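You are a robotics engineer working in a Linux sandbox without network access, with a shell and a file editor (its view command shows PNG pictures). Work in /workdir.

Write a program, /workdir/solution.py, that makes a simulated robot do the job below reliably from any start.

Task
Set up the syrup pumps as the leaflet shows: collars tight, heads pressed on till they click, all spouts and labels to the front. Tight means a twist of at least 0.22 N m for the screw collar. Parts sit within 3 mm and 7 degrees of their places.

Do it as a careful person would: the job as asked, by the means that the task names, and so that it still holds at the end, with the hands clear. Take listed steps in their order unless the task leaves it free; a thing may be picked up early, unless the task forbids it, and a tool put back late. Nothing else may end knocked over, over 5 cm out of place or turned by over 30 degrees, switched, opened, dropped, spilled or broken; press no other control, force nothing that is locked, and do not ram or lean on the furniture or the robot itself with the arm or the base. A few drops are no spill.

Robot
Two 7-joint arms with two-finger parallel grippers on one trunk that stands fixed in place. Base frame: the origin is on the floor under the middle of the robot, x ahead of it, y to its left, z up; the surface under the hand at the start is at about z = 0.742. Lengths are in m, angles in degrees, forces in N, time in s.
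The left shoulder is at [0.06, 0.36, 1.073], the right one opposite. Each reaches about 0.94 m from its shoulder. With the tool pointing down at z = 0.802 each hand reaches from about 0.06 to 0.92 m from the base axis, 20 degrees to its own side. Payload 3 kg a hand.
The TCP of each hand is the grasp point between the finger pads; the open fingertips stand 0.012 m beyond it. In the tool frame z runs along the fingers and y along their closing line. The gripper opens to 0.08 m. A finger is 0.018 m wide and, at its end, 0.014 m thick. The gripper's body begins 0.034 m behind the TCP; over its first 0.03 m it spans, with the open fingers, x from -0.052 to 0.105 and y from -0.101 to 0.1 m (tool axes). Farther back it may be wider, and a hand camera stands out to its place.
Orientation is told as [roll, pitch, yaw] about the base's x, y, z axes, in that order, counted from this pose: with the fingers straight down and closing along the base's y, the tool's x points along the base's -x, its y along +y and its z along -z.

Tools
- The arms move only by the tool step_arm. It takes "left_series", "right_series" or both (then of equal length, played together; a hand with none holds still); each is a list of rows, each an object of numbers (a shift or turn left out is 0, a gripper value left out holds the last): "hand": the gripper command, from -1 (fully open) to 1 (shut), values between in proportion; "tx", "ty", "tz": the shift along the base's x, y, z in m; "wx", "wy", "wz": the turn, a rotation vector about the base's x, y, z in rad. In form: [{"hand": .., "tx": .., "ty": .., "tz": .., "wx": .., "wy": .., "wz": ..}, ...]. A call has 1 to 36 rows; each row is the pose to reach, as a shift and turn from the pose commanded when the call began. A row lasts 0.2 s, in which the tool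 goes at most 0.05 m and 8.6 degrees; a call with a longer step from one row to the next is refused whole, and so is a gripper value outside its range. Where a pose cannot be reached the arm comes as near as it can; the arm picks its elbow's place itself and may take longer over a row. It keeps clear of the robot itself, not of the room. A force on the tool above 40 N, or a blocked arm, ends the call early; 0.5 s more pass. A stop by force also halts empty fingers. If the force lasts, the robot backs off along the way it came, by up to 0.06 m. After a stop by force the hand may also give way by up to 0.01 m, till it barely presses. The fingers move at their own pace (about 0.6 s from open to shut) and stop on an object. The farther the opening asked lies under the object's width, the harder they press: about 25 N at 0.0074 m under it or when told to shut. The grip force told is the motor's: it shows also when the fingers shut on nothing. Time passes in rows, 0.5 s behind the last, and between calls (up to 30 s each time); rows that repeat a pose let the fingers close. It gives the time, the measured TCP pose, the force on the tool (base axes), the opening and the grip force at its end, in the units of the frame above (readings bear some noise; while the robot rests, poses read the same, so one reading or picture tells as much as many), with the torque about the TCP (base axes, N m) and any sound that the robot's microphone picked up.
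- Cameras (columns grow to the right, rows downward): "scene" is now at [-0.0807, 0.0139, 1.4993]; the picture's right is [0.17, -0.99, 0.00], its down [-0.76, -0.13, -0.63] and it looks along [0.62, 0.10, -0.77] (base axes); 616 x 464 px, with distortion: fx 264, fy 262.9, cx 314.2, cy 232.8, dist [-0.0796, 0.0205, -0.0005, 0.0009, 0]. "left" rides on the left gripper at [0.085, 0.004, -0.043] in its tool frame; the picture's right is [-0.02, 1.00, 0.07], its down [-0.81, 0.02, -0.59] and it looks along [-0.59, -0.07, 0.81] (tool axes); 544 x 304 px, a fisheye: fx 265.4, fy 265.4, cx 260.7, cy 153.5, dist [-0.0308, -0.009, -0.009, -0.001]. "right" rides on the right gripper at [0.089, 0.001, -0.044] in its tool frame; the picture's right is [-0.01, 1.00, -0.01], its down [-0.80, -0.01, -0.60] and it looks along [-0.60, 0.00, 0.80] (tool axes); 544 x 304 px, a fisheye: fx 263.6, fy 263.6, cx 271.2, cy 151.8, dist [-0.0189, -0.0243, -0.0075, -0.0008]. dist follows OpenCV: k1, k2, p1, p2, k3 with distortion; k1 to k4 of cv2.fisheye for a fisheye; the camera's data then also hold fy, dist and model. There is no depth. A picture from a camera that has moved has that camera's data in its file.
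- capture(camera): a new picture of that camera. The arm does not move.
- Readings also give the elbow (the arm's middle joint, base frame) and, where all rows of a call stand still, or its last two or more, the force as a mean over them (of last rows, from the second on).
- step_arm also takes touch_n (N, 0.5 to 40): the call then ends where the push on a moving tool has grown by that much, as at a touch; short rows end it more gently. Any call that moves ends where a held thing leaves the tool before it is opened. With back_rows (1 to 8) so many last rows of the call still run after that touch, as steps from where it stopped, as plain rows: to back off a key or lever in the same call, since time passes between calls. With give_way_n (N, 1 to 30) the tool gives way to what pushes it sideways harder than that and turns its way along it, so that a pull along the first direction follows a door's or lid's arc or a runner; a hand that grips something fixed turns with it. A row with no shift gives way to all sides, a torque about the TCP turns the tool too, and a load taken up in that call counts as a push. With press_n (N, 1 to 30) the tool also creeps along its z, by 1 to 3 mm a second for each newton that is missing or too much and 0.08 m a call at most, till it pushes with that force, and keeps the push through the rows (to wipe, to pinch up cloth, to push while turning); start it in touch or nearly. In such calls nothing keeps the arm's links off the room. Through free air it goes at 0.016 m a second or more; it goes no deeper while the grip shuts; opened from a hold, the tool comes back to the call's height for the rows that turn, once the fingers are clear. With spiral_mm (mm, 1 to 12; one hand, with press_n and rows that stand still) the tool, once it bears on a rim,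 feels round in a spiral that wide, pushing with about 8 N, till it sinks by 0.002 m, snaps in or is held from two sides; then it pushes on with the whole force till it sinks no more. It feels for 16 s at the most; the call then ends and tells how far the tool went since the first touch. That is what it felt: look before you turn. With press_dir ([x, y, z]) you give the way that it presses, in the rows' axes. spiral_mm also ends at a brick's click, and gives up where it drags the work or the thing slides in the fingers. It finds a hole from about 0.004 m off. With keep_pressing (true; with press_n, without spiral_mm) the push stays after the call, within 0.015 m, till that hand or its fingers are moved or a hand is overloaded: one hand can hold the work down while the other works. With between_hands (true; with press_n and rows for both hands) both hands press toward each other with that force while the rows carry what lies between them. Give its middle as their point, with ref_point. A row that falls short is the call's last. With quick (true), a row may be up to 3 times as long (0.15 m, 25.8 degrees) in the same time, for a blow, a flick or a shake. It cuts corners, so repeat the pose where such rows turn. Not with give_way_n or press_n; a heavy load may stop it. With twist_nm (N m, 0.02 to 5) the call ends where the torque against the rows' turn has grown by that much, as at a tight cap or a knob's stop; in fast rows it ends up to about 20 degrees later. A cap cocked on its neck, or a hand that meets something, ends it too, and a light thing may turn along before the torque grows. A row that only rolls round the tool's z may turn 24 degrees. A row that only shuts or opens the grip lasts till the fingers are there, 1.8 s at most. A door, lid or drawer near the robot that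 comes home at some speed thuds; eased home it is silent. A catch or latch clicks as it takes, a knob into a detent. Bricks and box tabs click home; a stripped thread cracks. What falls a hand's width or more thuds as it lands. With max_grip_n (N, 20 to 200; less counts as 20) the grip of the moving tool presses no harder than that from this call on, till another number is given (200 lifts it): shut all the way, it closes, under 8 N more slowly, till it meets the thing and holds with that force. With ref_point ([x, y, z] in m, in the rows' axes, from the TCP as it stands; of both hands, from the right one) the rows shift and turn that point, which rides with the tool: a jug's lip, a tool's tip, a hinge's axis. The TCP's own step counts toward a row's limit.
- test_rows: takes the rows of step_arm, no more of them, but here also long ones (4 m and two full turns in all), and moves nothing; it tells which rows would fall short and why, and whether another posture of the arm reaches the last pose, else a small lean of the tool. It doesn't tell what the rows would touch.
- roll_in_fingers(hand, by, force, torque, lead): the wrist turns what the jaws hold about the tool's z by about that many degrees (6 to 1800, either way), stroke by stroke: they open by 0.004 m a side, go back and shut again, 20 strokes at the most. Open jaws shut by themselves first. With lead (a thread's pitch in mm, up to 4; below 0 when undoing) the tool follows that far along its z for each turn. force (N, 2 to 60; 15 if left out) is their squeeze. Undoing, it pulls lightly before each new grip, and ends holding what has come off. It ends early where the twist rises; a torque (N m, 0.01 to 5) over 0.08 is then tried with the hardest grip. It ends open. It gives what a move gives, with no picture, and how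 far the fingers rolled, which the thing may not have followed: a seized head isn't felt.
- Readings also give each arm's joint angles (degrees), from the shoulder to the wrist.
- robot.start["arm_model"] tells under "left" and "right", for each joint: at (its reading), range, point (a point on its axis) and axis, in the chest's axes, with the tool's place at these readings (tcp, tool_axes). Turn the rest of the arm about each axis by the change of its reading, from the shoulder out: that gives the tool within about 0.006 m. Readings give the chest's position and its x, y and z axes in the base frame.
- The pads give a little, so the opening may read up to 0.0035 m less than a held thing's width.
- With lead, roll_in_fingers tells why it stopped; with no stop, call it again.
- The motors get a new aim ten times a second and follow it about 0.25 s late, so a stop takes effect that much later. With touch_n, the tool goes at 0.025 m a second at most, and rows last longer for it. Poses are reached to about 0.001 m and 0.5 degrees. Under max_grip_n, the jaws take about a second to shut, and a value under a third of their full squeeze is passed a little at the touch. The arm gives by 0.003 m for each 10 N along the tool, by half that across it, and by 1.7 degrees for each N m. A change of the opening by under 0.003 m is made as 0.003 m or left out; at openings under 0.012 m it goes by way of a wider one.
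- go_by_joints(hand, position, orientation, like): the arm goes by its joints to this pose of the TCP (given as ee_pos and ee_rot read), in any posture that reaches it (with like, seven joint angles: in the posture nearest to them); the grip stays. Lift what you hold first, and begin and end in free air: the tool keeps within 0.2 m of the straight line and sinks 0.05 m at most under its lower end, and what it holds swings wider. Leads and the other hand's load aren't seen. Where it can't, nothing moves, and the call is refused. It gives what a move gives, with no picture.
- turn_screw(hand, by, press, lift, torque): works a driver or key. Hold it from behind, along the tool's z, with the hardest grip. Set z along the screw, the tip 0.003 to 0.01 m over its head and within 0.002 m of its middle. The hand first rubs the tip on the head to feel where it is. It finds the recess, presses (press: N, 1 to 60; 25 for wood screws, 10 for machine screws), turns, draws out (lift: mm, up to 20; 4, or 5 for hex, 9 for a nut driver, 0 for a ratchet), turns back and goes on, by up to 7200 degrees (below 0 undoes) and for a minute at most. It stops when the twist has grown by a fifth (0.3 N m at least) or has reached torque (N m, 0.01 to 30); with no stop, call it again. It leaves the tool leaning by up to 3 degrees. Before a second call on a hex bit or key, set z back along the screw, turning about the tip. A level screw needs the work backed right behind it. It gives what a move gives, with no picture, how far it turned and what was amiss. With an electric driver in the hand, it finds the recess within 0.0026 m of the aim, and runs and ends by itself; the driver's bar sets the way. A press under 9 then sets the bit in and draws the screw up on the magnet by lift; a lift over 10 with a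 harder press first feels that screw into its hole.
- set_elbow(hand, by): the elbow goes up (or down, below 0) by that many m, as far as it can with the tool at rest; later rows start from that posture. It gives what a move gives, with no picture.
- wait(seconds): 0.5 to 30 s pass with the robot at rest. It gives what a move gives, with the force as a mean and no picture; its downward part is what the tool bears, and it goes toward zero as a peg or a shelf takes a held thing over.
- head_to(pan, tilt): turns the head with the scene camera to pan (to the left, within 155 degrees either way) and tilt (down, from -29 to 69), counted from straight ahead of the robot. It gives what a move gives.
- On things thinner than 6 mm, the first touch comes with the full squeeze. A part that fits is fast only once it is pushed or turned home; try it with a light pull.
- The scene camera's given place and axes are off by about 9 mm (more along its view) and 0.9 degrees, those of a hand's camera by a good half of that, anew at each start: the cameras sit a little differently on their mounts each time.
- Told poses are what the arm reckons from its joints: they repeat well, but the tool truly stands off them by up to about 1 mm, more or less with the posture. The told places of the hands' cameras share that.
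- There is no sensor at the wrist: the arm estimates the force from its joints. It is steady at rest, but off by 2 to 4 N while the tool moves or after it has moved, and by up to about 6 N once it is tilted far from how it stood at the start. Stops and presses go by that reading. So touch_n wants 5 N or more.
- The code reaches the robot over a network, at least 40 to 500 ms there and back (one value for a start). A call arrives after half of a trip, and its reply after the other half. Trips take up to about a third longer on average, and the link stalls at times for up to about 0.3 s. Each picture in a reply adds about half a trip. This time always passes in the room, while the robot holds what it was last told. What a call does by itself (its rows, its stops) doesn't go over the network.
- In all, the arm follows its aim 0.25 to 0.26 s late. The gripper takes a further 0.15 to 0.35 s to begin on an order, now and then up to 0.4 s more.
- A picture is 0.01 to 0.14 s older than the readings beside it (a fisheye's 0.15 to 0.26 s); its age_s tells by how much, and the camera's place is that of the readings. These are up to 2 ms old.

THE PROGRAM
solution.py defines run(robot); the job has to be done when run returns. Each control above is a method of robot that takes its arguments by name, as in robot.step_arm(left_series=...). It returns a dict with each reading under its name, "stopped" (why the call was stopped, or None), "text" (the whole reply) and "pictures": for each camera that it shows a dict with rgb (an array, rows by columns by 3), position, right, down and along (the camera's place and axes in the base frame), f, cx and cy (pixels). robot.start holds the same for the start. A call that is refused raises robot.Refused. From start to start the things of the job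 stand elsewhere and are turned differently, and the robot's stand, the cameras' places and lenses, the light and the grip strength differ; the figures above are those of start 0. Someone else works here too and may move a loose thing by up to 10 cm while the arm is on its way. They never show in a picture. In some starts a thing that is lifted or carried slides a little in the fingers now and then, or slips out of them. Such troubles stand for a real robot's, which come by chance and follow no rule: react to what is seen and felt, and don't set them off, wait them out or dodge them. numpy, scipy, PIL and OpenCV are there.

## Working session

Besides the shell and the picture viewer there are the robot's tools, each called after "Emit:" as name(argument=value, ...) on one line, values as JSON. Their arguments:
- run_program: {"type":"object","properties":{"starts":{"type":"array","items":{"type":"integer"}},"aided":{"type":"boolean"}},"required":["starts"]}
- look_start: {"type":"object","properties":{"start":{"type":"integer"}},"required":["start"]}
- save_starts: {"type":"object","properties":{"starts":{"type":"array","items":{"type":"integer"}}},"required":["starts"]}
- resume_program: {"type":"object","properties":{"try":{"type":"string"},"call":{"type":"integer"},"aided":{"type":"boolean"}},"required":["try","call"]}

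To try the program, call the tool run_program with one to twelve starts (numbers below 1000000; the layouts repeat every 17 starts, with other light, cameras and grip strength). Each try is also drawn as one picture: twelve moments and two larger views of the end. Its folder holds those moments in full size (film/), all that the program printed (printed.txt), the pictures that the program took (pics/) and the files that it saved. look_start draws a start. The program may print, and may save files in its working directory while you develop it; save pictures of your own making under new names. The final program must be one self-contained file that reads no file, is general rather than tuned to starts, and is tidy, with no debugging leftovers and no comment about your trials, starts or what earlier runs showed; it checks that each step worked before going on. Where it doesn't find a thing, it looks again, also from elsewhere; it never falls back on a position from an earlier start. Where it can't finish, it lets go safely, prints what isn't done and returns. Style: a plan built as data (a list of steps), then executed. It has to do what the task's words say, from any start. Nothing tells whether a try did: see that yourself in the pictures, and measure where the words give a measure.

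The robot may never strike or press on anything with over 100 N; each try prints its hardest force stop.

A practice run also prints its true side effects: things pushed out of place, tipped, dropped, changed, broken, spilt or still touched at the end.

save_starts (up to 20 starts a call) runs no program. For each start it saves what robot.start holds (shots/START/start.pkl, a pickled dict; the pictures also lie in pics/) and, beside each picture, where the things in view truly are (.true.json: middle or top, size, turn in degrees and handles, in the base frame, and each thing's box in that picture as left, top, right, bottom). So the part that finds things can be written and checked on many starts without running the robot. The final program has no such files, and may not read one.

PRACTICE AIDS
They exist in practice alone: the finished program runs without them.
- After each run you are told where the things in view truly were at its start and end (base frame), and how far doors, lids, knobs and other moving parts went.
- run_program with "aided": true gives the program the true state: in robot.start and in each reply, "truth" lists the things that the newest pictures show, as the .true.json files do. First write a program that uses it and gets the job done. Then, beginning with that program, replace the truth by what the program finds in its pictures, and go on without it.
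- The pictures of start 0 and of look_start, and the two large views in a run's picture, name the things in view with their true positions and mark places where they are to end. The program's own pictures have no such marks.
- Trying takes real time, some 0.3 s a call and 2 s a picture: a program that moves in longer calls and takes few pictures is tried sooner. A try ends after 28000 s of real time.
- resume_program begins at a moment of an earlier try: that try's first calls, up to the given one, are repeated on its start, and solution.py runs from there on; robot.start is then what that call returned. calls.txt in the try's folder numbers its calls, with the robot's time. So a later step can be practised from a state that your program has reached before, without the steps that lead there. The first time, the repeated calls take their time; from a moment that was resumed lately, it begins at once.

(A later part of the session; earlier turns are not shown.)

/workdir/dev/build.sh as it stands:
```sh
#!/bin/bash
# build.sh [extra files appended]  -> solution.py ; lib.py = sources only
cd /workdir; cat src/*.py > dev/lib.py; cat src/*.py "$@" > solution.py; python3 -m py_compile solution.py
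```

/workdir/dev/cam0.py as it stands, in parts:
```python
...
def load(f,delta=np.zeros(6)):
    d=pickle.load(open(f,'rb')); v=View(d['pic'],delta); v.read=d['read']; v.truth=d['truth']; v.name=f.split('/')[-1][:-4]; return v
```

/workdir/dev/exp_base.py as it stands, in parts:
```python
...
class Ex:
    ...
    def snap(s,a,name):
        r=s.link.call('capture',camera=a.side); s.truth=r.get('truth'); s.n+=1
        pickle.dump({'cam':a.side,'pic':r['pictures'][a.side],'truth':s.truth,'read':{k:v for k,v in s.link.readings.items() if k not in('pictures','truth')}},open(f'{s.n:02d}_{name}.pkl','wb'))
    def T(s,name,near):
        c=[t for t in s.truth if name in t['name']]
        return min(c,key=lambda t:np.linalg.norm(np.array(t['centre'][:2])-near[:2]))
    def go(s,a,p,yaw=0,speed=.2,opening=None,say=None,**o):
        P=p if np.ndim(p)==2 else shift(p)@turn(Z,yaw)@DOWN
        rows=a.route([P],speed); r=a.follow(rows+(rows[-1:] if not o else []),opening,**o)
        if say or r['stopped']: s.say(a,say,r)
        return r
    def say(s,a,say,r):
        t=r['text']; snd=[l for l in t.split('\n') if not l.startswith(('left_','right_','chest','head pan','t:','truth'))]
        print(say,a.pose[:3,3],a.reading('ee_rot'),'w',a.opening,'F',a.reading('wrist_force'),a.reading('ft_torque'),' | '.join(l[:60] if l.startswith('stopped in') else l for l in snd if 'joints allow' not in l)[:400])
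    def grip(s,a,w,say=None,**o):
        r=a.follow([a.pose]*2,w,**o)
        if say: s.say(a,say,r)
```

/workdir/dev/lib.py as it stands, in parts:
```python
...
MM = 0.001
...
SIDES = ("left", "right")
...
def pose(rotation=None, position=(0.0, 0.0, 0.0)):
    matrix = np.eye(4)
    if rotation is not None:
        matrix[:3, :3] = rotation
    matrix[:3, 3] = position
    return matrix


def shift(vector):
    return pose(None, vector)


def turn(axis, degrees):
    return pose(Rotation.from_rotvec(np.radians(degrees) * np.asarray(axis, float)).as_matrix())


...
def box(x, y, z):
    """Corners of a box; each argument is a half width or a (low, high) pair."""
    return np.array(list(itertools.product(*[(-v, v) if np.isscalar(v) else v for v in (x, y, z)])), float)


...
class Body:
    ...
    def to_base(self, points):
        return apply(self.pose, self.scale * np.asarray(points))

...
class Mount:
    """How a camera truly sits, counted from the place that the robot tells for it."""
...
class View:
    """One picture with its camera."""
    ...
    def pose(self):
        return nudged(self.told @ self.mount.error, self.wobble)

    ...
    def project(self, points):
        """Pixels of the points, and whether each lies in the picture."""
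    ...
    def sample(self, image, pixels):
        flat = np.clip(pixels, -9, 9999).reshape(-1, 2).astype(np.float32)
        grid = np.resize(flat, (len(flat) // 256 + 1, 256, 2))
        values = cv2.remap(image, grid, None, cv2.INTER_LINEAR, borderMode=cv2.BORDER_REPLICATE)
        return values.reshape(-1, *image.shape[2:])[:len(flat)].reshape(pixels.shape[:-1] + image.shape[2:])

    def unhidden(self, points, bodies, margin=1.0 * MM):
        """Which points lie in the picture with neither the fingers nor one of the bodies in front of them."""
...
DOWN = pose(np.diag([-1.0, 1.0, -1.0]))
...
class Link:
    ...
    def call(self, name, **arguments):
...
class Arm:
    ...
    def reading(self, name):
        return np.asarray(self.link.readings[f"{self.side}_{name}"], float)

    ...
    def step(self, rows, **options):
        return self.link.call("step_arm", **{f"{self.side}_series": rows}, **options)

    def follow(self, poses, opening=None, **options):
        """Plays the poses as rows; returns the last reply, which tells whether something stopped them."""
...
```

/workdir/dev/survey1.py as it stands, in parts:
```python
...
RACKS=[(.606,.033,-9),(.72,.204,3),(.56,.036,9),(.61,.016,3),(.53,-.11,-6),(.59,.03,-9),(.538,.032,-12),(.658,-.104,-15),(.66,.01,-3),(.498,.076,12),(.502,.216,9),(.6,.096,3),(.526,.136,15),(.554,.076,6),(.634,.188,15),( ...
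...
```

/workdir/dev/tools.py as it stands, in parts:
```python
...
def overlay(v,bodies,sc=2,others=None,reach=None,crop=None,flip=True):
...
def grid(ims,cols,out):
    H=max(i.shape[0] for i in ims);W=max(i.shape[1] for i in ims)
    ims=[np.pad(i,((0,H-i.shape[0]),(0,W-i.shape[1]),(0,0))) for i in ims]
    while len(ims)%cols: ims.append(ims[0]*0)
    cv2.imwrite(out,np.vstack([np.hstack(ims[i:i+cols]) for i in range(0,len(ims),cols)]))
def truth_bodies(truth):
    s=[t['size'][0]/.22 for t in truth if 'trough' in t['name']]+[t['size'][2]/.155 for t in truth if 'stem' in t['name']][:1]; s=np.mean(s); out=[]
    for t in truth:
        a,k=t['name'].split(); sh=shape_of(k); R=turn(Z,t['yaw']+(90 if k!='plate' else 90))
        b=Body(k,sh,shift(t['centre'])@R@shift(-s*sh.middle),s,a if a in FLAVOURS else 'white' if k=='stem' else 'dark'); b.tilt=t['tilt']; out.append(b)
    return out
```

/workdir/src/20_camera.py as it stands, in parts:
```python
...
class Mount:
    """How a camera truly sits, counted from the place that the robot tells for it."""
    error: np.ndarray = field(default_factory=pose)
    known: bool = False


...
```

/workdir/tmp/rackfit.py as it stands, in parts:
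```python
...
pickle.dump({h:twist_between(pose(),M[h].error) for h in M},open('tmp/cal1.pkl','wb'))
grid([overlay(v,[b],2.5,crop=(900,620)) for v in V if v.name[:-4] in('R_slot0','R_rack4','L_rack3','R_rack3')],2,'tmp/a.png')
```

Emit:
resume_program(try="009_start0", call=48, aided=true)

```text
start 0: the program ran to its end; ended at 176 s after 8 calls; force stops 0; side effects: the hand isn't clear of ts bottle berry; picture: runs/010_start0/film.png
truly, at the start (base frame, m): drip trough middle [0.466, 0.083, 0.751], turned -119.0 degrees; maple plate middle [0.507, -0.333, 0.766], turned 76.0 degrees; maple bottle middle [0.527, 0.37, 0.801], turned -88.0 degrees; pump stem middle [0.644, -0.171, 0.826], turned 5.0 degrees; berry plate middle [0.526, -0.257, 0.766], turned -104.0 degrees; berry bottle middle [0.514, 0.239, 0.801], turned -85.0 degrees; pump stem middle [0.627, -0.227, 0.826], turned -154.0 degrees; honey plate middle [0.546, -0.181, 0.766], turned -104.0 degrees; honey bottle middle [0.623, 0.523, 0.801], turned -78.0 degrees; pump stem middle [0.61, -0.283, 0.826], turned 8.0 degrees; screw collar middle [0.458, -0.074, 0.752], turned -87.0 degrees; pump head middle [0.688, 0.386, 0.767], turned -88.0 degrees; screw collar middle [0.399, -0.149, 0.752], turned -126.0 degrees; pump head middle [0.673, 0.308, 0.767], turned -94.0 degrees; screw collar middle [0.433, -0.249, 0.752], turned 97.0 degrees; pump head middle [0.718, 0.191, 0.755], turned 97.0 degrees
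truly, at the end (base frame, m): drip trough middle [0.466, 0.083, 0.751], turned -119.0 degrees; maple plate middle [0.507, -0.333, 0.766], turned 76.0 degrees; maple bottle middle [0.527, 0.37, 0.801], turned -88.0 degrees; pump stem middle [0.649, 0.026, 0.836], turned 5.0 degrees; berry plate middle [0.526, -0.257, 0.766], turned -104.0 degrees; berry bottle middle [0.649, 0.026, 0.808], turned -99.0 degrees; pump stem middle [0.627, -0.227, 0.826], turned -154.0 degrees; honey plate middle [0.546, -0.181, 0.766], turned -104.0 degrees; honey bottle middle [0.623, 0.523, 0.801], turned -78.0 degrees; pump stem middle [0.61, -0.283, 0.826], turned 8.0 degrees; screw collar middle [0.649, 0.026, 0.865], turned -163.0 degrees; pump head middle [0.688, 0.386, 0.767], turned -88.0 degrees; screw collar middle [0.399, -0.149, 0.752], turned -126.0 degrees; pump head middle [0.673, 0.308, 0.767], turned -94.0 degrees; screw collar middle [0.433, -0.249, 0.752], turned 97.0 degrees; pump head middle [0.718, 0.191, 0.755], turned 97.0 degrees
palm [0.6492 0.0276 0.88  ] [0.2 0.2 0.2] w 0.0553 F [-2.  -1.7  0.6] [ 0.07 -0.28  0.  ] stopped in row 8 (right hand): the force on the tool changed
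roll [0.6486 0.0265 0.8866] [  0.   -0.2 -40.3] w 0.0659 F [-2.6 -0.3  2. ] [-0.01 -0.38 -0.06] fingers rolled: 400.0 | strokes: 4
{'t': 121.0, 'fingers rolled': 400.0, 'strokes': 4}
{'name': 'screw collar', 'centre': [0.649, 0.026, 0.869], 'size': [0.044, 0.044, 0.021], 'yaw': -126.0, 'tilt': 0, 'foot_top_z': [0.858, 0.879]} [0.759, 0.914] {'name': 'berry bottle', 'centre': [0.649, 0.026, 0.808], 'size': [0.056, 0.056, 0.119], 'yaw': -101.0, 'tilt': 0, 'foot_top_z': [0.748, 0.867]}
roll [0.648  0.0267 0.8828] [  0.   -0.1 -80.3] w 0.0653 F [-2.9 -0.7 -0.7] [ 0.05 -0.39  0.  ] fingers rolled: 400.0 | strokes: 3
{'t': 151.9, 'fingers rolled': 400.0, 'strokes': 3}
{'name': 'screw collar', 'centre': [0.649, 0.027, 0.865], 'size': [0.044, 0.044, 0.021], 'yaw': -160.0, 'tilt': 0, 'foot_top_z': [0.855, 0.876]} [0.759, 0.914] {'name': 'berry bottle', 'centre': [0.649, 0.027, 0.808], 'size': [0.056, 0.056, 0.119], 'yaw': -101.0, 'tilt': 0, 'foot_top_z': [0.748, 0.867]}
roll [0.6483 0.0269 0.8832] [ 0.2 -0.2 82.9] w 0.0641 F [-1.9  0.7  1.3] [-0.05 -0.24  0.02] fingers rolled: 12.0 | strokes: 2 | stopped: the twist at the wrist rose to the torque asked for
{'t': 175.1, 'fingers rolled': 12.0, 'strokes': 2}
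{'name': 'screw collar', 'centre': [0.649, 0.026, 0.865], 'size': [0.044, 0.044, 0.021], 'yaw': -163.0, 'tilt': 0, 'foot_top_z': [0.855, 0.876]} [0.759, 0.914] {'name': 'berry bottle', 'centre': [0.649, 0.026, 0.808], 'size': [0.056, 0.056, 0.119], 'yaw': -99.0, 'tilt': 0, 'foot_top_z': [0.748, 0.867]}
```

```bash
cd /workdir
tail -1 runs/010_start0/calls.txt
cat > dev/exp3.py <<'E'
def run(robot):
    e=Ex(robot); L,R=e.L,e.R; p=np.array([.649,.0263])
    e.grip(R,0,'grip'); P=R.pose
    for tq in (.35,.6):
        r=R.follow([shift(P[:3,3])@turn(Z,-a)@pose(R.pose[:3,:3]) for a in np.arange(1,31)*1.0],twist_nm=tq); e.say(R,'twist',r); e.snap(R,'tw'); print(e.T('collar',p)['yaw'],e.T('bottle',p)['yaw'],e.T('bottle',p)['centre'])
        e.grip(R,.06); e.grip(R,0,'regrip')
    e.grip(R,.06); e.go(R,shift((0,0,.1))@R.pose); e.snap(R,'tight'); print(e.T('collar',p)['yaw'],e.T('bottle',p)['yaw']); e.go(R,R.home)
    c=np.array([.673,.308]); e.go(L,(*c,1.0),0,opening=.06); e.go(L,(*c,.86),0); e.snap(L,'head'); t=e.T('head',c); my=t['yaw']+90
    c=np.array(t['centre'])+turn(Z,my)[:3,0]*.0317; top=t['foot_top_z'][1]
    e.go(L,(*c[:2],top+.03),my,.1); e.snap(L,'head_pre'); e.go(L,(*c[:2],top-.001),my,.04); e.grip(L,0,'head'); e.go(L,(*c[:2],.98),my,.1); e.snap(L,'head_held')
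    e.go(L,(*p,.98),-9.2); e.go(L,(*p,.95),-9.2,.05); e.snap(L,'head_over'); t=e.T('head',p); s=e.T('stem',p); print(t,s,L.pose[:3,3])
    c=np.array(t['centre'])+turn(Z,t['yaw']+90)[:3,0]*.0317; q=p+s['centre'][:2]-c[:2]; print(q)
    e.go(L,(*q,.946),-9.2,.03); e.go(L,(*q,.91),-9.2,.01,say='touch',touch_n=5); e.snap(L,'head_touch'); print(e.T('head',p),e.T('stem',p)['foot_top_z'])
    r=L.follow([L.pose]*10,press_n=28); e.say(L,'press',r); print([k for k in r]); e.snap(L,'head_pressed'); print(e.T('head',p),e.T('stem',p)['foot_top_z'])
E
dev/build.sh dev/exp_base.py dev/exp3.py
```

```text
56 175.4 s capture
```

Emit:
resume_program(try="010_start0", call=56, aided=true)

```text
start 0: the program ran to its end; ended at 226 s after 30 calls; force stops 0; side effects: ts head2 is still touched; picture: runs/011_start0/film.png
truly, at the start (base frame, m): drip trough middle [0.466, 0.083, 0.751], turned -119.0 degrees; maple plate middle [0.507, -0.333, 0.766], turned 76.0 degrees; maple bottle middle [0.527, 0.37, 0.801], turned -88.0 degrees; pump stem middle [0.644, -0.171, 0.826], turned 5.0 degrees; berry plate middle [0.526, -0.257, 0.766], turned -104.0 degrees; berry bottle middle [0.514, 0.239, 0.801], turned -85.0 degrees; pump stem middle [0.627, -0.227, 0.826], turned -154.0 degrees; honey plate middle [0.546, -0.181, 0.766], turned -104.0 degrees; honey bottle middle [0.623, 0.523, 0.801], turned -78.0 degrees; pump stem middle [0.61, -0.283, 0.826], turned 8.0 degrees; screw collar middle [0.458, -0.074, 0.752], turned -87.0 degrees; pump head middle [0.688, 0.386, 0.767], turned -88.0 degrees; screw collar middle [0.399, -0.149, 0.752], turned -126.0 degrees; pump head middle [0.673, 0.308, 0.767], turned -94.0 degrees; screw collar middle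 [0.433, -0.249, 0.752], turned 97.0 degrees; pump head middle [0.718, 0.191, 0.755], turned 97.0 degrees
truly, at the end (base frame, m): drip trough middle [0.466, 0.083, 0.751], turned -119.0 degrees; maple plate middle [0.507, -0.333, 0.766], turned 76.0 degrees; maple bottle middle [0.527, 0.37, 0.801], turned -88.0 degrees; pump stem middle [0.65, 0.025, 0.836], turned 4.0 degrees; berry plate middle [0.526, -0.257, 0.766], turned -104.0 degrees; berry bottle middle [0.65, 0.025, 0.808], turned -99.0 degrees; pump stem middle [0.627, -0.227, 0.826], turned -154.0 degrees; honey plate middle [0.546, -0.181, 0.766], turned -104.0 degrees; honey bottle middle [0.623, 0.523, 0.801], turned -78.0 degrees; pump stem middle [0.61, -0.283, 0.826], turned 8.0 degrees; screw collar middle [0.65, 0.025, 0.865], turned -164.0 degrees; pump head middle [0.688, 0.386, 0.767], turned -88.0 degrees; screw collar middle [0.399, -0.149, 0.752], turned -126.0 degrees; pump head middle [0.62, 0.03, 0.916], turned -99.0 degrees; screw collar middle [0.433, -0.249, 0.752], turned 97.0 degrees; pump head middle [0.718, 0.191, 0.755], turned 97.0 degrees
grip [0.648  0.0269 0.8832] [ 0.2 -0.2 82.9] w 0.0398 F [-1.8  0.9  1.7] [-0.05 -0.22  0.02] 
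twist [0.6484 0.0273 0.8833] [ 0.2 -0.3 80.9] w 0.0398 F [-1.2 -0.1  0.2] [ 0.02 -0.33  0.13] stopped in row 4 (right hand): the torque grew by the amount
-165.0 -101.0 [0.649, 0.026, 0.808]
regrip [0.6484 0.0273 0.8833] [ 0.3 -0.3 80.9] w 0.0398 F [-1.6 -0.1  0.2] [-0.02 -0.35  0.08] 
twist [0.6484 0.0273 0.8833] [ 0.3 -0.4 80.6] w 0.0398 F [-0.8 -0.9  0.5] [ 0.17 -0.26 -0.03] stopped in row 3 (right hand): the torque grew by the amount
-166.0 -101.0 [0.649, 0.026, 0.808]
regrip [0.6488 0.0273 0.8834] [ 0.3 -0.4 80.7] w 0.0398 F [-0.8 -0.9  0.5] [ 0.2  -0.27  0.03] 
-166.0 -101.0
head [0.7046 0.3054 0.7797] [ 0.1 -0.1 -4.2] w 0.0322 F [-0.5  0.9 -0.8] [-0.26 -0.17 -0.04] 
{'name': 'pump head', 'centre': [0.617, 0.032, 0.938], 'size': [0.033, 0.097, 0.026], 'yaw': -99.0, 'tilt': 0, 'foot_top_z': [0.924, 0.951]} {'name': 'pump stem', 'centre': [0.649, 0.026, 0.836], 'size': [0.032, 0.032, 0.155], 'yaw': 3.0, 'tilt': 0, 'foot_top_z': [0.759, 0.914]} [0.6491 0.0271 0.9503]
[0.6497 0.0253]
touch [0.6499 0.0254 0.9343] [-0.2  0.2 -9.1] w 0.0322 F [ 0.3  0.7 -0.9] [-0.06  0.03 -0.09] stopped in row 9 (left hand): the force on the tool changed 
{'name': 'pump head', 'centre': [0.618, 0.031, 0.922], 'size': [0.033, 0.097, 0.026], 'yaw': -99.0, 'tilt': 1, 'foot_top_z': [0.909, 0.936]} [0.759, 0.914]
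press [0.6514 0.0248 0.9281] [-0.1 -0.8 -9. ] w 0.0322 F [-5.3  5.  28.1] [-0.02 -0.01 -0.02] heard: snap
['stopped', 'text', 't', 'left_ee_pos', 'left_ee_rot', 'left_wrist_force', 'left_mean force', 'left_ft_torque', 'left_width', 'left_finger_force', 'left_joint angles', 'left_elbow', 'right_ee_pos', 'right_ee_rot', 'right_wrist_force', 'right_mean force', 'right_ft_torque', 'right_width', 'right_finger_force', 'right_joint angles', 'right_elbow', "left joints allow a turn about the tool's z of", 'chest position', 'chest axes', 'head pan, tilt', 'heard', 'truth', 'pictures']
{'name': 'pump head', 'centre': [0.62, 0.03, 0.916], 'size': [0.033, 0.097, 0.026], 'yaw': -99.0, 'tilt': 1, 'foot_top_z': [0.903, 0.93]} [0.759, 0.914]
```

```bash
cd /workdir && head -9 runs/011_start0/printed.txt | cut -c1-300; tail -2 runs/011_start0/calls.txt
```

```text
grip [0.648  0.0269 0.8832] [ 0.2 -0.2 82.9] w 0.0398 F [-1.8  0.9  1.7] [-0.05 -0.22  0.02] 
twist [0.6484 0.0273 0.8833] [ 0.2 -0.3 80.9] w 0.0398 F [-1.2 -0.1  0.2] [ 0.02 -0.33  0.13] stopped in row 4 (right hand): the torque grew by the amount
-165.0 -101.0 [0.649, 0.026, 0.808]
regrip [0.6484 0.0273 0.8833] [ 0.3 -0.3 80.9] w 0.0398 F [-1.6 -0.1  0.2] [-0.02 -0.35  0.08] 
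twist [0.6484 0.0273 0.8833] [ 0.3 -0.4 80.6] w 0.0398 F [-0.8 -0.9  0.5] [ 0.17 -0.26 -0.03] stopped in row 3 (right hand): the torque grew by the amount
-166.0 -101.0 [0.649, 0.026, 0.808]
regrip [0.6488 0.0273 0.8834] [ 0.3 -0.4 80.7] w 0.0398 F [-0.8 -0.9  0.5] [ 0.2  -0.27  0.03] 
-166.0 -101.0
head [0.7046 0.3054 0.7797] [ 0.1 -0.1 -4.2] w 0.0322 F [-0.5  0.9 -0.8] [-0.26 -0.17 -0.04] 
85 225.6 s step_arm
86 226.0 s capture
```

```bash
cd /workdir
cat > dev/exp4.py <<'E'
def run(robot):
    e=Ex(robot); L,R=e.L,e.R; p=np.array([.649,.0263])
    e.go(R,(*p,.883),40); e.grip(R,0); cmd=40
    for k in range(16):
        st=2 if k<10 else 6
        r=R.step([{'wz':-np.radians(st)*f} for f in(.5,1,1,1)]); cmd-=st
        tz=[R.reading('ft_torque')[2]]+[e.link.call('wait',seconds=.5)['right_ft_torque'][2] for _ in range(5)]
        e.snap(R,'t'); c,b=e.T('collar',p)['yaw'],e.T('bottle',p)['yaw']
        print(cmd,R.reading('ee_rot')[2],np.round([np.mean(tz),np.std(tz)],2),c,b,c-b,R.opening,r.get('heard'),r['stopped'])
E
dev/build.sh dev/exp_base.py dev/exp4.py
```

```text
(no output)
```

Emit:
resume_program(try="010_start0", call=54, aided=true)

```text
start 0: the program ran to its end; ended at 304 s after 114 calls; force stops 0; side effects: ts collar1 is still touched; picture: runs/012_start0/film.png
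truly, at the start (base frame, m): drip trough middle [0.466, 0.083, 0.751], turned -119.0 degrees; maple plate middle [0.507, -0.333, 0.766], turned 76.0 degrees; maple bottle middle [0.527, 0.37, 0.801], turned -88.0 degrees; pump stem middle [0.644, -0.171, 0.826], turned 5.0 degrees; berry plate middle [0.526, -0.257, 0.766], turned -104.0 degrees; berry bottle middle [0.514, 0.239, 0.801], turned -85.0 degrees; pump stem middle [0.627, -0.227, 0.826], turned -154.0 degrees; honey plate middle [0.546, -0.181, 0.766], turned -104.0 degrees; honey bottle middle [0.623, 0.523, 0.801], turned -78.0 degrees; pump stem middle [0.61, -0.283, 0.826], turned 8.0 degrees; screw collar middle [0.458, -0.074, 0.752], turned -87.0 degrees; pump head middle [0.688, 0.386, 0.767], turned -88.0 degrees; screw collar middle [0.399, -0.149, 0.752], turned -126.0 degrees; pump head middle [0.673, 0.308, 0.767], turned -94.0 degrees; screw collar middle [0.433, -0.249, 0.752], turned 97.0 degrees; pump head middle [0.718, 0.191, 0.755], turned 97.0 degrees
truly, at the end (base frame, m): drip trough middle [0.466, 0.083, 0.751], turned -119.0 degrees; maple plate middle [0.507, -0.333, 0.766], turned 76.0 degrees; maple bottle middle [0.527, 0.37, 0.801], turned -88.0 degrees; pump stem middle [0.649, 0.027, 0.836], turned 0.0 degrees; berry plate middle [0.526, -0.257, 0.766], turned -104.0 degrees; berry bottle middle [0.649, 0.026, 0.808], turned -101.0 degrees; pump stem middle [0.627, -0.227, 0.826], turned -154.0 degrees; honey plate middle [0.546, -0.181, 0.766], turned -104.0 degrees; honey bottle middle [0.623, 0.523, 0.801], turned -78.0 degrees; pump stem middle [0.61, -0.283, 0.826], turned 8.0 degrees; screw collar middle [0.649, 0.026, 0.865], turned -172.0 degrees; pump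 head middle [0.688, 0.386, 0.767], turned -88.0 degrees; screw collar middle [0.399, -0.149, 0.752], turned -126.0 degrees; pump head middle [0.673, 0.308, 0.767], turned -94.0 degrees; screw collar middle [0.433, -0.249, 0.752], turned 97.0 degrees; pump head middle [0.718, 0.191, 0.755], turned 97.0 degrees
38 38.6 [0.11 0.05] -162.0 -101.0 -61.0 0.0401 None None
36 36.6 [0.15 0.1 ] -164.0 -101.0 -63.0 0.0401 None None
34 34.7 [0.24 0.11] -166.0 -101.0 -65.0 0.0401 None None
32 32.8 [0.45 0.14] -167.0 -101.0 -66.0 0.0403 None None
30 30.7 [0.38 0.13] -168.0 -101.0 -67.0 0.0405 None None
28 28.7 [0.37 0.11] -169.0 -101.0 -68.0 0.0409 None None
26 26.7 [0.42 0.09] -170.0 -101.0 -69.0 0.041 None None
24 24.6 [0.48 0.08] -170.0 -101.0 -69.0 0.0412 None None
22 22.8 [0.46 0.08] -171.0 -101.0 -70.0 0.0416 None None
20 20.8 [0.47 0.06] -171.0 -101.0 -70.0 0.0419 None None
14 14.8 [0.45 0.02] -172.0 -101.0 -71.0 0.0427 None None
8 8.9 [0.32 0.02] -172.0 -101.0 -71.0 0.0428 None None
2 2.6 [0.26 0.01] -172.0 -101.0 -71.0 0.0427 None None
-4 -3.6 [0.12 0.01] -172.0 -101.0 -71.0 0.0419 None None
-10 -9.7 [0.1  0.01] -171.0 -101.0 -70.0 0.0407 None None
-16 -15.1 [0.56 0.08] -172.0 -101.0 -71.0 0.0398 None None
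```

```bash
cd /workdir && cat > dev/exp4.py <<'E'
def run(robot):
    e=Ex(robot); L,R=e.L,e.R; p=np.array([.649,.0263])
    for tq in (.3,.4,.5,.7,1.2):
        r=e.link.call('roll_in_fingers',hand='right',by=90,force=15,torque=tq,lead=.01); e.snap(R,'t'); c,b=e.T('collar',p)['yaw'],e.T('bottle',p)['yaw']
        e.say(R,f'{tq} {c} {b} {c-b}',r)
E
dev/build.sh dev/exp_base.py dev/exp4.py
```

```text
(no output)
```

Emit:
resume_program(try="010_start0", call=54, aided=true)

```text
start 0: the program ran to its end; ended at 244 s after 10 calls; force stops 0; side effects: the hand isn't clear of ts bottle berry; picture: runs/013_start0/film.png
truly, at the start (base frame, m): drip trough middle [0.466, 0.083, 0.751], turned -119.0 degrees; maple plate middle [0.507, -0.333, 0.766], turned 76.0 degrees; maple bottle middle [0.527, 0.37, 0.801], turned -88.0 degrees; pump stem middle [0.644, -0.171, 0.826], turned 5.0 degrees; berry plate middle [0.526, -0.257, 0.766], turned -104.0 degrees; berry bottle middle [0.514, 0.239, 0.801], turned -85.0 degrees; pump stem middle [0.627, -0.227, 0.826], turned -154.0 degrees; honey plate middle [0.546, -0.181, 0.766], turned -104.0 degrees; honey bottle middle [0.623, 0.523, 0.801], turned -78.0 degrees; pump stem middle [0.61, -0.283, 0.826], turned 8.0 degrees; screw collar middle [0.458, -0.074, 0.752], turned -87.0 degrees; pump head middle [0.688, 0.386, 0.767], turned -88.0 degrees; screw collar middle [0.399, -0.149, 0.752], turned -126.0 degrees; pump head middle [0.673, 0.308, 0.767], turned -94.0 degrees; screw collar middle [0.433, -0.249, 0.752], turned 97.0 degrees; pump head middle [0.718, 0.191, 0.755], turned 97.0 degrees
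truly, at the end (base frame, m): drip trough middle [0.466, 0.083, 0.751], turned -119.0 degrees; maple plate middle [0.507, -0.333, 0.766], turned 76.0 degrees; maple bottle middle [0.527, 0.37, 0.801], turned -88.0 degrees; pump stem middle [0.649, 0.027, 0.836], turned 4.0 degrees; berry plate middle [0.526, -0.257, 0.766], turned -104.0 degrees; berry bottle middle [0.649, 0.027, 0.808], turned -99.0 degrees; pump stem middle [0.627, -0.227, 0.826], turned -154.0 degrees; honey plate middle [0.546, -0.181, 0.766], turned -104.0 degrees; honey bottle middle [0.623, 0.523, 0.801], turned -78.0 degrees; pump stem middle [0.61, -0.283, 0.826], turned 8.0 degrees; screw collar middle [0.649, 0.027, 0.865], turned -166.0 degrees; pump head middle [0.688, 0.386, 0.767], turned -88.0 degrees; screw collar middle [0.399, -0.149, 0.752], turned -126.0 degrees; pump head middle [0.673, 0.308, 0.767], turned -94.0 degrees; screw collar middle [0.433, -0.249, 0.752], turned 97.0 degrees; pump head middle [0.718, 0.191, 0.755], turned 97.0 degrees
0.3 -158.0 -98.0 -60.0 [0.6487 0.0266 0.8829] [  0.1   0.  -30.6] w 0.0646 F [-1.  -1.4  0.3] [ 0.23 -0.09  0.03] fingers rolled: 8.0 | strokes: 2 | stopped: the twist at the wrist rose to the torque asked for
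0.4 -161.0 -98.0 -63.0 [0.6489 0.0258 0.883 ] [  0.1   0.  -56. ] w 0.0643 F [-1.3 -1.5  0.7] [ 0.17 -0.21 -0.01] fingers rolled: 22.0 | strokes: 2 | stopped: the twist at the wrist rose to the torque asked for
0.5 -164.0 -99.0 -65.0 [0.6493 0.0257 0.8832] [-0.1 -0.1 -8. ] w 0.063 F [-2.  -0.9  0.1] [ 0.03 -0.22 -0.04] fingers rolled: 3.0 | strokes: 2 | stopped: the twist at the wrist rose to the torque asked for
0.7 -166.0 -100.0 -66.0 [0.6502 0.0254 0.8841] [ -0.2  -0.2 -13. ] w 0.0614 F [-2.1 -1.4  1.4] [ 0.05 -0.26 -0.1 ] fingers rolled: 42.0 | strokes: 2 | stopped: the twist at the wrist rose to the torque asked for
1.2 -166.0 -99.0 -67.0 [0.6474 0.0244 0.8848] [ -0.2  -0.7 -42.2] w 0.0623 F [-0.9 -0.8  0.5] [ 0.05 -0.2  -0.02] fingers rolled: 90.0 | strokes: 2
```

```bash
cd /workdir
cat >> dev/tools.py <<'E'
def tool_of(r,h): return pose(Rotation.from_euler('xyz',r[h+'_ee_rot'],degrees=True).as_matrix(),r[h+'_ee_pos'])@DOWN
SURV=[34,35,36,20,21,22,23,24,25,26,27,28,29,30,31]
def load_survey(n):
    d=pickle.load(open(glob.glob(f'/workdir/runs/00[67]_start{n}/survey.pkl')[-1],'rb')); M={h:Mount() for h in SIDES}; V=[]
    for x in d[1:]:
        h=x['cam']; V.append(View(x['pic'],M[h],tool_of(x['read'],h),.08)); V[-1].side=h
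    return V,M,d[0]['truth']
E
dev/build.sh dev/exp_base.py dev/exp4.py
cat > tmp/col.py <<'E'
import sys; sys.path.insert(0,'dev')
from tools import *
import matplotlib; matplotlib.use('Agg'); import matplotlib.pyplot as plt
E
python3 -c "import matplotlib" ; python3 - <<'E'
import sys; sys.path.insert(0,'/workdir/dev')
from tools import *
for n in range(17):
    T={}
    for f in glob.glob(f'/workdir/shots/{n}/pics/*.true.json'):
        j=json.load(open(f)); j=j if isinstance(j,list) else j.get('things',j)
        for t in j: T[(t['name'],tuple(t['centre']))]=t
    T=list(T.values()); P=np.array(sorted([t['centre'] for t in T if 'plate' in t['name']],key=lambda c:c[1])); S=np.array(sorted([t['centre'] for t in T if 'stem' in t['name']],key=lambda c:c[1]))
    w=[t['size'] for t in T if 'plate' in t['name']]; sc=[t['size'][2]/.155 for t in T if 'stem' in t['name']]
    print(n,np.round(sc[:1],2),w[:1],(np.linalg.norm(np.diff(P,axis=0),axis=1)*1e3).round() if len(P)>1 else '',(np.linalg.norm(np.diff(S,axis=0),axis=1)*1e3).round() if len(S)>1 else '',np.linalg.norm((P.mean(0)-S.mean(0))[:2]).round(3) if len(P) and len(S) else '',[(t['name'],t['size']) for t in T if t['name'].split()[-1] not in('plate','stem','bottle','collar','head','trough')])
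E
```

```text
0 [1.] [[0.052, 0.005, 0.038]] [78. 79.] [59. 59.] 0.105 []
1 [0.97] [[0.051, 0.005, 0.036]] [74. 69.] [57. 56.] 0.234 []
2 [1.03] [[0.054, 0.005, 0.039]] [70. 80.] [60. 61.] 0.24 []
3 [0.99] [[0.052, 0.005, 0.037]] [78. 78.] [57. 58.] 0.152 []
4 [1.02] [[0.053, 0.005, 0.038]] [80. 80.] [59. 59.] 0.186 []
5 [0.93] [[0.048, 0.005, 0.035]] [73. 73.] [54. 54.] 0.217 []
6 [0.92] [[0.048, 0.005, 0.035]] [72. 72.] [54. 54.] 0.153 []
7 [0.92] [[0.048, 0.005, 0.034]] [71. 72.] [53. 54.] 0.239 []
8 [0.94] [[0.049, 0.005, 0.036]] [75. 74.] [55. 56.] 0.13 []
9 [0.97] [[0.051, 0.005, 0.036]] [76. 76.] [57. 56.] 0.186 []
10 [0.93] [[0.049, 0.005, 0.035]] [73. 73.] [55. 54.] 0.189 []
11 [0.98] [[0.051, 0.005, 0.037]] [76. 64.] [57. 57.] 0.19 []
12 [1.03] [[0.054, 0.005, 0.039]] [81. 81.] [60. 60.] 0.163 []
13 [0.9] [[0.047, 0.005, 0.034]] [71. 70.] [53. 52.] 0.128 []
14 [0.95] [[0.05, 0.005, 0.036]] [75. 75.] [56. 56.] 0.12 []
15 [0.9] [[0.047, 0.005, 0.034]] [70. 71.] [52. 53.] 0.126 []
16 [0.9] [[0.047, 0.005, 0.034]] [71. 71.] [52. 53.] 0.148 []Traceback (most recent call last):
  File "<string>", line 1, in <module>
    import matplotlib
ModuleNotFoundError: No module named 'matplotlib'
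```

```bash
cd /workdir && cat > tmp/col.py <<'E'
import sys; sys.path.insert(0,'dev')
from tools import *
exec(open('dev/survey1.py').read().split('def run')[0])
S={}
g=np.stack(np.meshgrid(np.arange(.45,.85,.01),np.arange(-.4,.6,.01),[.742]),-1).reshape(-1,3)
def feat(rgb): l=np.log(rgb+6); return np.stack([l[...,0]-l[...,1],l[...,1]-l[...,2],l.max(-1)],-1)
for n in SURV:
    V,M,T=load_survey(n); B=truth_bodies(T); tz=[t['foot_top_z'][0] for t in T if 'bottle' in t['name']][0]; s=B[0].scale
    for v in V:
        px,ok=v.project(g); v.tab=np.median(feat(v.sample(v.image,px[ok])),0) if ok.sum()>100 else None
    print(n,[np.median([v.tab for v in V if v.side==h and v.tab is not None],0).round(2) for h in SIDES],np.std([v.tab for v in V if v.side=='right' and v.tab is not None],0).round(2))
    st=np.array([b.pose[:3,3] for b in B if b.kind=='stem'])
    for v in V:
        if v.tab is None: continue
        def add(k,p):
            px,ok=v.project(np.atleast_2d(p)); 
            if ok.all() and v.unhidden(np.atleast_2d(p),[]).all() and np.linalg.norm(v.eye-np.atleast_2d(p)[0])<.45: S.setdefault(k,[]).append(np.r_[np.median(feat(v.sample(v.image,px)),0)-v.tab,n])
        for b in B:
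            if b.kind=='bottle': add(b.colour,b.to_base(box(10,10,(25,95))*MM))
            if b.kind=='collar': add('dark',b.to_base(box(7,7,(8,14))*MM))
            if b.kind=='trough': add('trough',b.to_base(box(7,60,(8,14))*MM))
            if b.kind=='stem': add('white',b.to_base(box(3,3,(110,118))*MM))
        add('metal',box(.04,.1,(tz,tz+.01))+(*RACKS[n%17][:2],0))
        if len(st)==3: add('wood',np.array([[*(st[i]+st[i+1])[:2]/2,tz+.113*s] for i in(0,1)]))
col=dict(maple=(20,60,130),berry=(60,0,255),honey=(0,200,255),dark=(0,0,0),trough=(120,120,120),white=(255,0,255),metal=(255,150,0),wood=(0,170,0))
im=np.full((560,1300,3),255,np.uint8)
for x in np.arange(-.5,2.6,.5): 
    for o in(0,650): cv2.line(im,(int(o+110+x*200),0),(int(o+110+x*200),560),(220,220,220)); cv2.putText(im,str(x),(int(o+110+x*200),550),0,.4,(0,0,0))
for y in np.arange(-.5,2.2,.5): cv2.line(im,(0,int(430-y*200)),(650,int(430-y*200)),(220,220,220)); cv2.putText(im,str(y),(0,int(430-y*200)),0,.4,(0,0,0))
for y in np.arange(-1.5,1.2,.5): cv2.line(im,(650,int(220-y*200)),(1300,int(220-y*200)),(220,220,220)); cv2.putText(im,str(y),(650,int(220-y*200)),0,.4,(0,0,0))
for k,a in S.items():
    for f in a: cv2.circle(im,(int(110+f[0]*200),int(430-f[1]*200)),2,col[k],-1); cv2.circle(im,(int(760+(f[0]+f[1])*200),int(220-f[2]*200)),2,col[k],-1)
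cv2.imwrite('tmp/a.png',im)
E
python3 tmp/col.py
```

```text
34 [array([ 0.03, -0.03,  4.63], dtype=float32), array([0.04, 0.03, 4.63], dtype=float32)] [0.02 0.   0.09]
35 [array([-0.06, -0.09,  4.45], dtype=float32), array([ 0.01, -0.05,  4.56], dtype=float32)] [0.01 0.   0.05]
36 [array([-0.  , -0.07,  4.88], dtype=float32), array([ 0.05, -0.04,  4.84], dtype=float32)] [0.04 0.05 0.09]
20 [array([-0.07,  0.05,  4.86], dtype=float32), array([0.09, 0.04, 4.87], dtype=float32)] [0.01 0.02 0.08]
21 [array([ 0.09, -0.1 ,  5.01], dtype=float32), array([0.11, 0.05, 4.97], dtype=float32)] [0.02 0.03 0.1 ]
22 [array([ 0.04, -0.07,  4.68], dtype=float32), array([-0.05, -0.06,  4.71], dtype=float32)] [0.01 0.01 0.07]
23 [array([0.  , 0.04, 4.71], dtype=float32), array([-0.05,  0.02,  4.82], dtype=float32)] [0.02 0.   0.09]
24 [array([ 0.11, -0.01,  4.53], dtype=float32), array([ 0.03, -0.09,  4.97], dtype=float32)] [0.01 0.01 0.06]
25 [array([ 0.06, -0.09,  4.7 ], dtype=float32), array([-0.  , -0.06,  4.75], dtype=float32)] [0.   0.01 0.05]
26 [array([-0.07, -0.08,  4.63], dtype=float32), array([-0.08, -0.03,  4.69], dtype=float32)] [0.02 0.02 0.08]
27 [array([0.08, 0.04, 4.58], dtype=float32), array([ 0.06, -0.04,  4.66], dtype=float32)] [0.05 0.05 0.11]
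28 [array([ 0.01, -0.  ,  4.61], dtype=float32), array([-0.  ,  0.02,  4.8 ], dtype=float32)] [0.02 0.02 0.06]
29 [array([-0.04, -0.01,  4.66], dtype=float32), array([ 0.01, -0.03,  4.8 ], dtype=float32)] [0.03 0.03 0.05]
30 [array([-0.06, -0.03,  4.57], dtype=float32), array([ 0.06, -0.03,  4.67], dtype=float32)] [0.   0.01 0.06]
31 [array([0.11, 0.01, 4.49], dtype=float32), array([0.  , 0.04, 4.59], dtype=float32)] [0.02 0.01 0.1 ]
```

View /workdir/tmp/a.png

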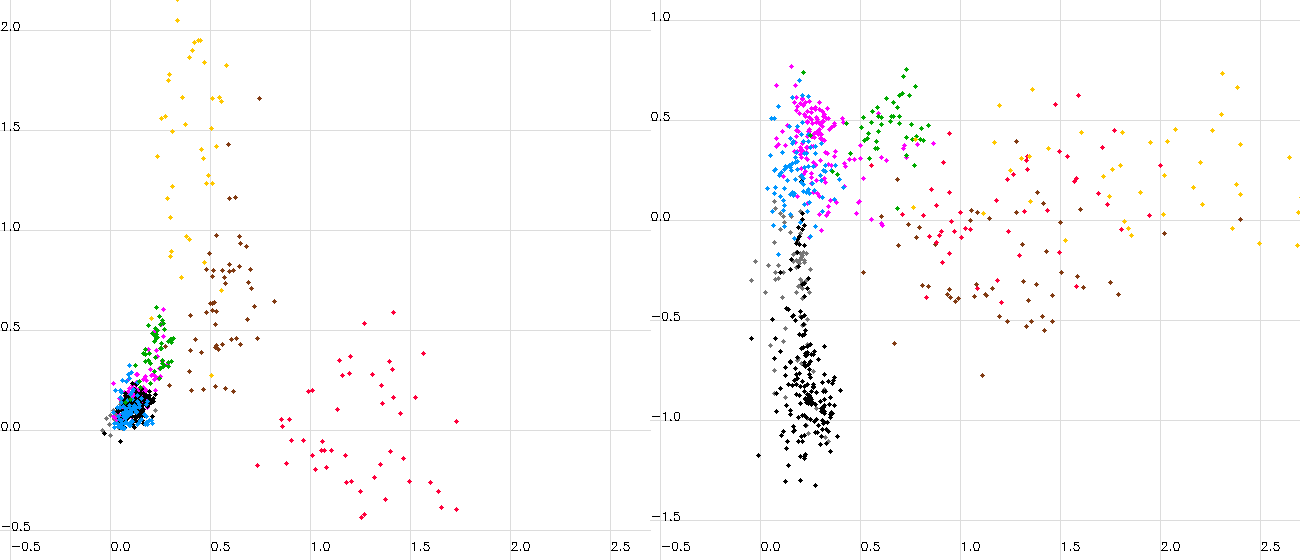

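```bash
cd /workdir && cat > src/25_colour.py <<'E'

def colour_logs(rgb):
    """Redness, yellowness and brightness; a camera's cast and the light only add to these."""
    logs = np.log(rgb + 6)
    return np.stack([logs[..., 0] - logs[..., 1], logs[..., 1] - logs[..., 2], logs.max(-1)], -1)


def rises(values, low, high):
    """0 at low, 1 at high."""
    return np.clip((values - low) / (high - low), 0, 1)


def learn_table_tint(views, height):
    """Notes on each mount how its camera shows the table top, which covers most of the work area."""
    area = np.stack(np.meshgrid(np.linspace(0.45, 0.85, 40), np.linspace(-0.4, 0.6, 100), [height]), -1).reshape(-1, 3)
    for mount in {view.mount for view in views}:
        samples = [view.sample(view.image, pixels[inside])
                   for view in views if view.mount is mount for pixels, inside in [view.project(area)]]
        logs = colour_logs(np.vstack(samples))
        mount.table_tint = np.median(logs, axis=0)
        for reach in (0.1, 0.05):
            alike = np.linalg.norm((logs - mount.table_tint)[:, :2], axis=1) < reach
            mount.table_tint = np.median(logs[alike], axis=0)


def colour_maps(view):
    """For each material, how much every pixel looks like it (0 to 1). Colours count from the table's."""
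    logs = colour_logs(view.image) - view.mount.table_tint
    red, yellow, light = np.moveaxis(logs.astype(np.float32), -1, 0)
    bare = (np.hypot(red, yellow) < 0.05) & (np.abs(light) < 0.7)
    if bare.mean() > 0.03:
        light = light - np.percentile(light[bare], 60).astype(np.float32)
    warm = red + yellow
    tinted = rises(cv2.GaussianBlur(warm, (0, 0), 0.8), 0.04, 0.13)
    berry = rises(red, 0.35, 0.55) * rises(red - yellow, 0.3, 0.5)
    honey = rises(yellow, 0.6, 0.9) * rises(yellow - 1.5 * red + 0.6 * light, -0.05, 0.25)
    maple = rises(red - 0.15 * light, 0.3, 0.45) * rises(yellow, 0.05, 0.25) * (1 - berry) * (1 - honey)
    plain = (1 - berry) * (1 - honey) * (1 - maple)
    dark = plain * rises(warm, 0.75, 0.5) * rises(light - 0.4 * tinted, -0.5, -0.95)
    wood = plain * rises(warm, 0.36, 0.54) * rises(light, -0.7, -0.3)
    white = plain * (1 - wood) * rises(light + 0.55 * tinted, 0.15, 0.55)
    return {"berry": berry, "honey": honey, "maple": maple, "dark": dark, "wood": wood, "white": white,
            "table": (1 - tinted) * (1 - dark) * (1 - white)}

E
sed -i 's/^    known: bool = False$/    known: bool = False\n    table_tint: np.ndarray = None/' src/20_camera.py
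dev/build.sh dev/exp_base.py dev/exp4.py
cat >> dev/tools.py <<'E'
PAL=dict(maple=(20,60,130),berry=(60,0,255),honey=(0,220,255),dark=(0,0,0),white=(255,255,255),wood=(0,170,0),table=(200,120,60))
def labels(v,flip=True):
    c=v.colours; im=sum(c[k][...,None]*np.array(PAL[k]) for k in PAL)+np.clip(1-sum(c[k] for k in PAL),0,1)[...,None]*128
    return np.clip(im,0,255).astype(np.uint8)[::-1,::-1]
E
cat > tmp/t.py <<'E'
import sys; sys.path.insert(0,'dev')
from tools import *
ims=[]
for n in SURV:
    V,M,T=load_survey(n); learn_table_tint(V,.742); v=V[2] if len(V)>12 else V[6]
    ims+=[overlay(v,[],1)[:220,30:510],labels(v)[:220,30:510]]
grid(ims,4,'tmp/a.png')
E
python3 tmp/t.py
```

```text
(no output)
```

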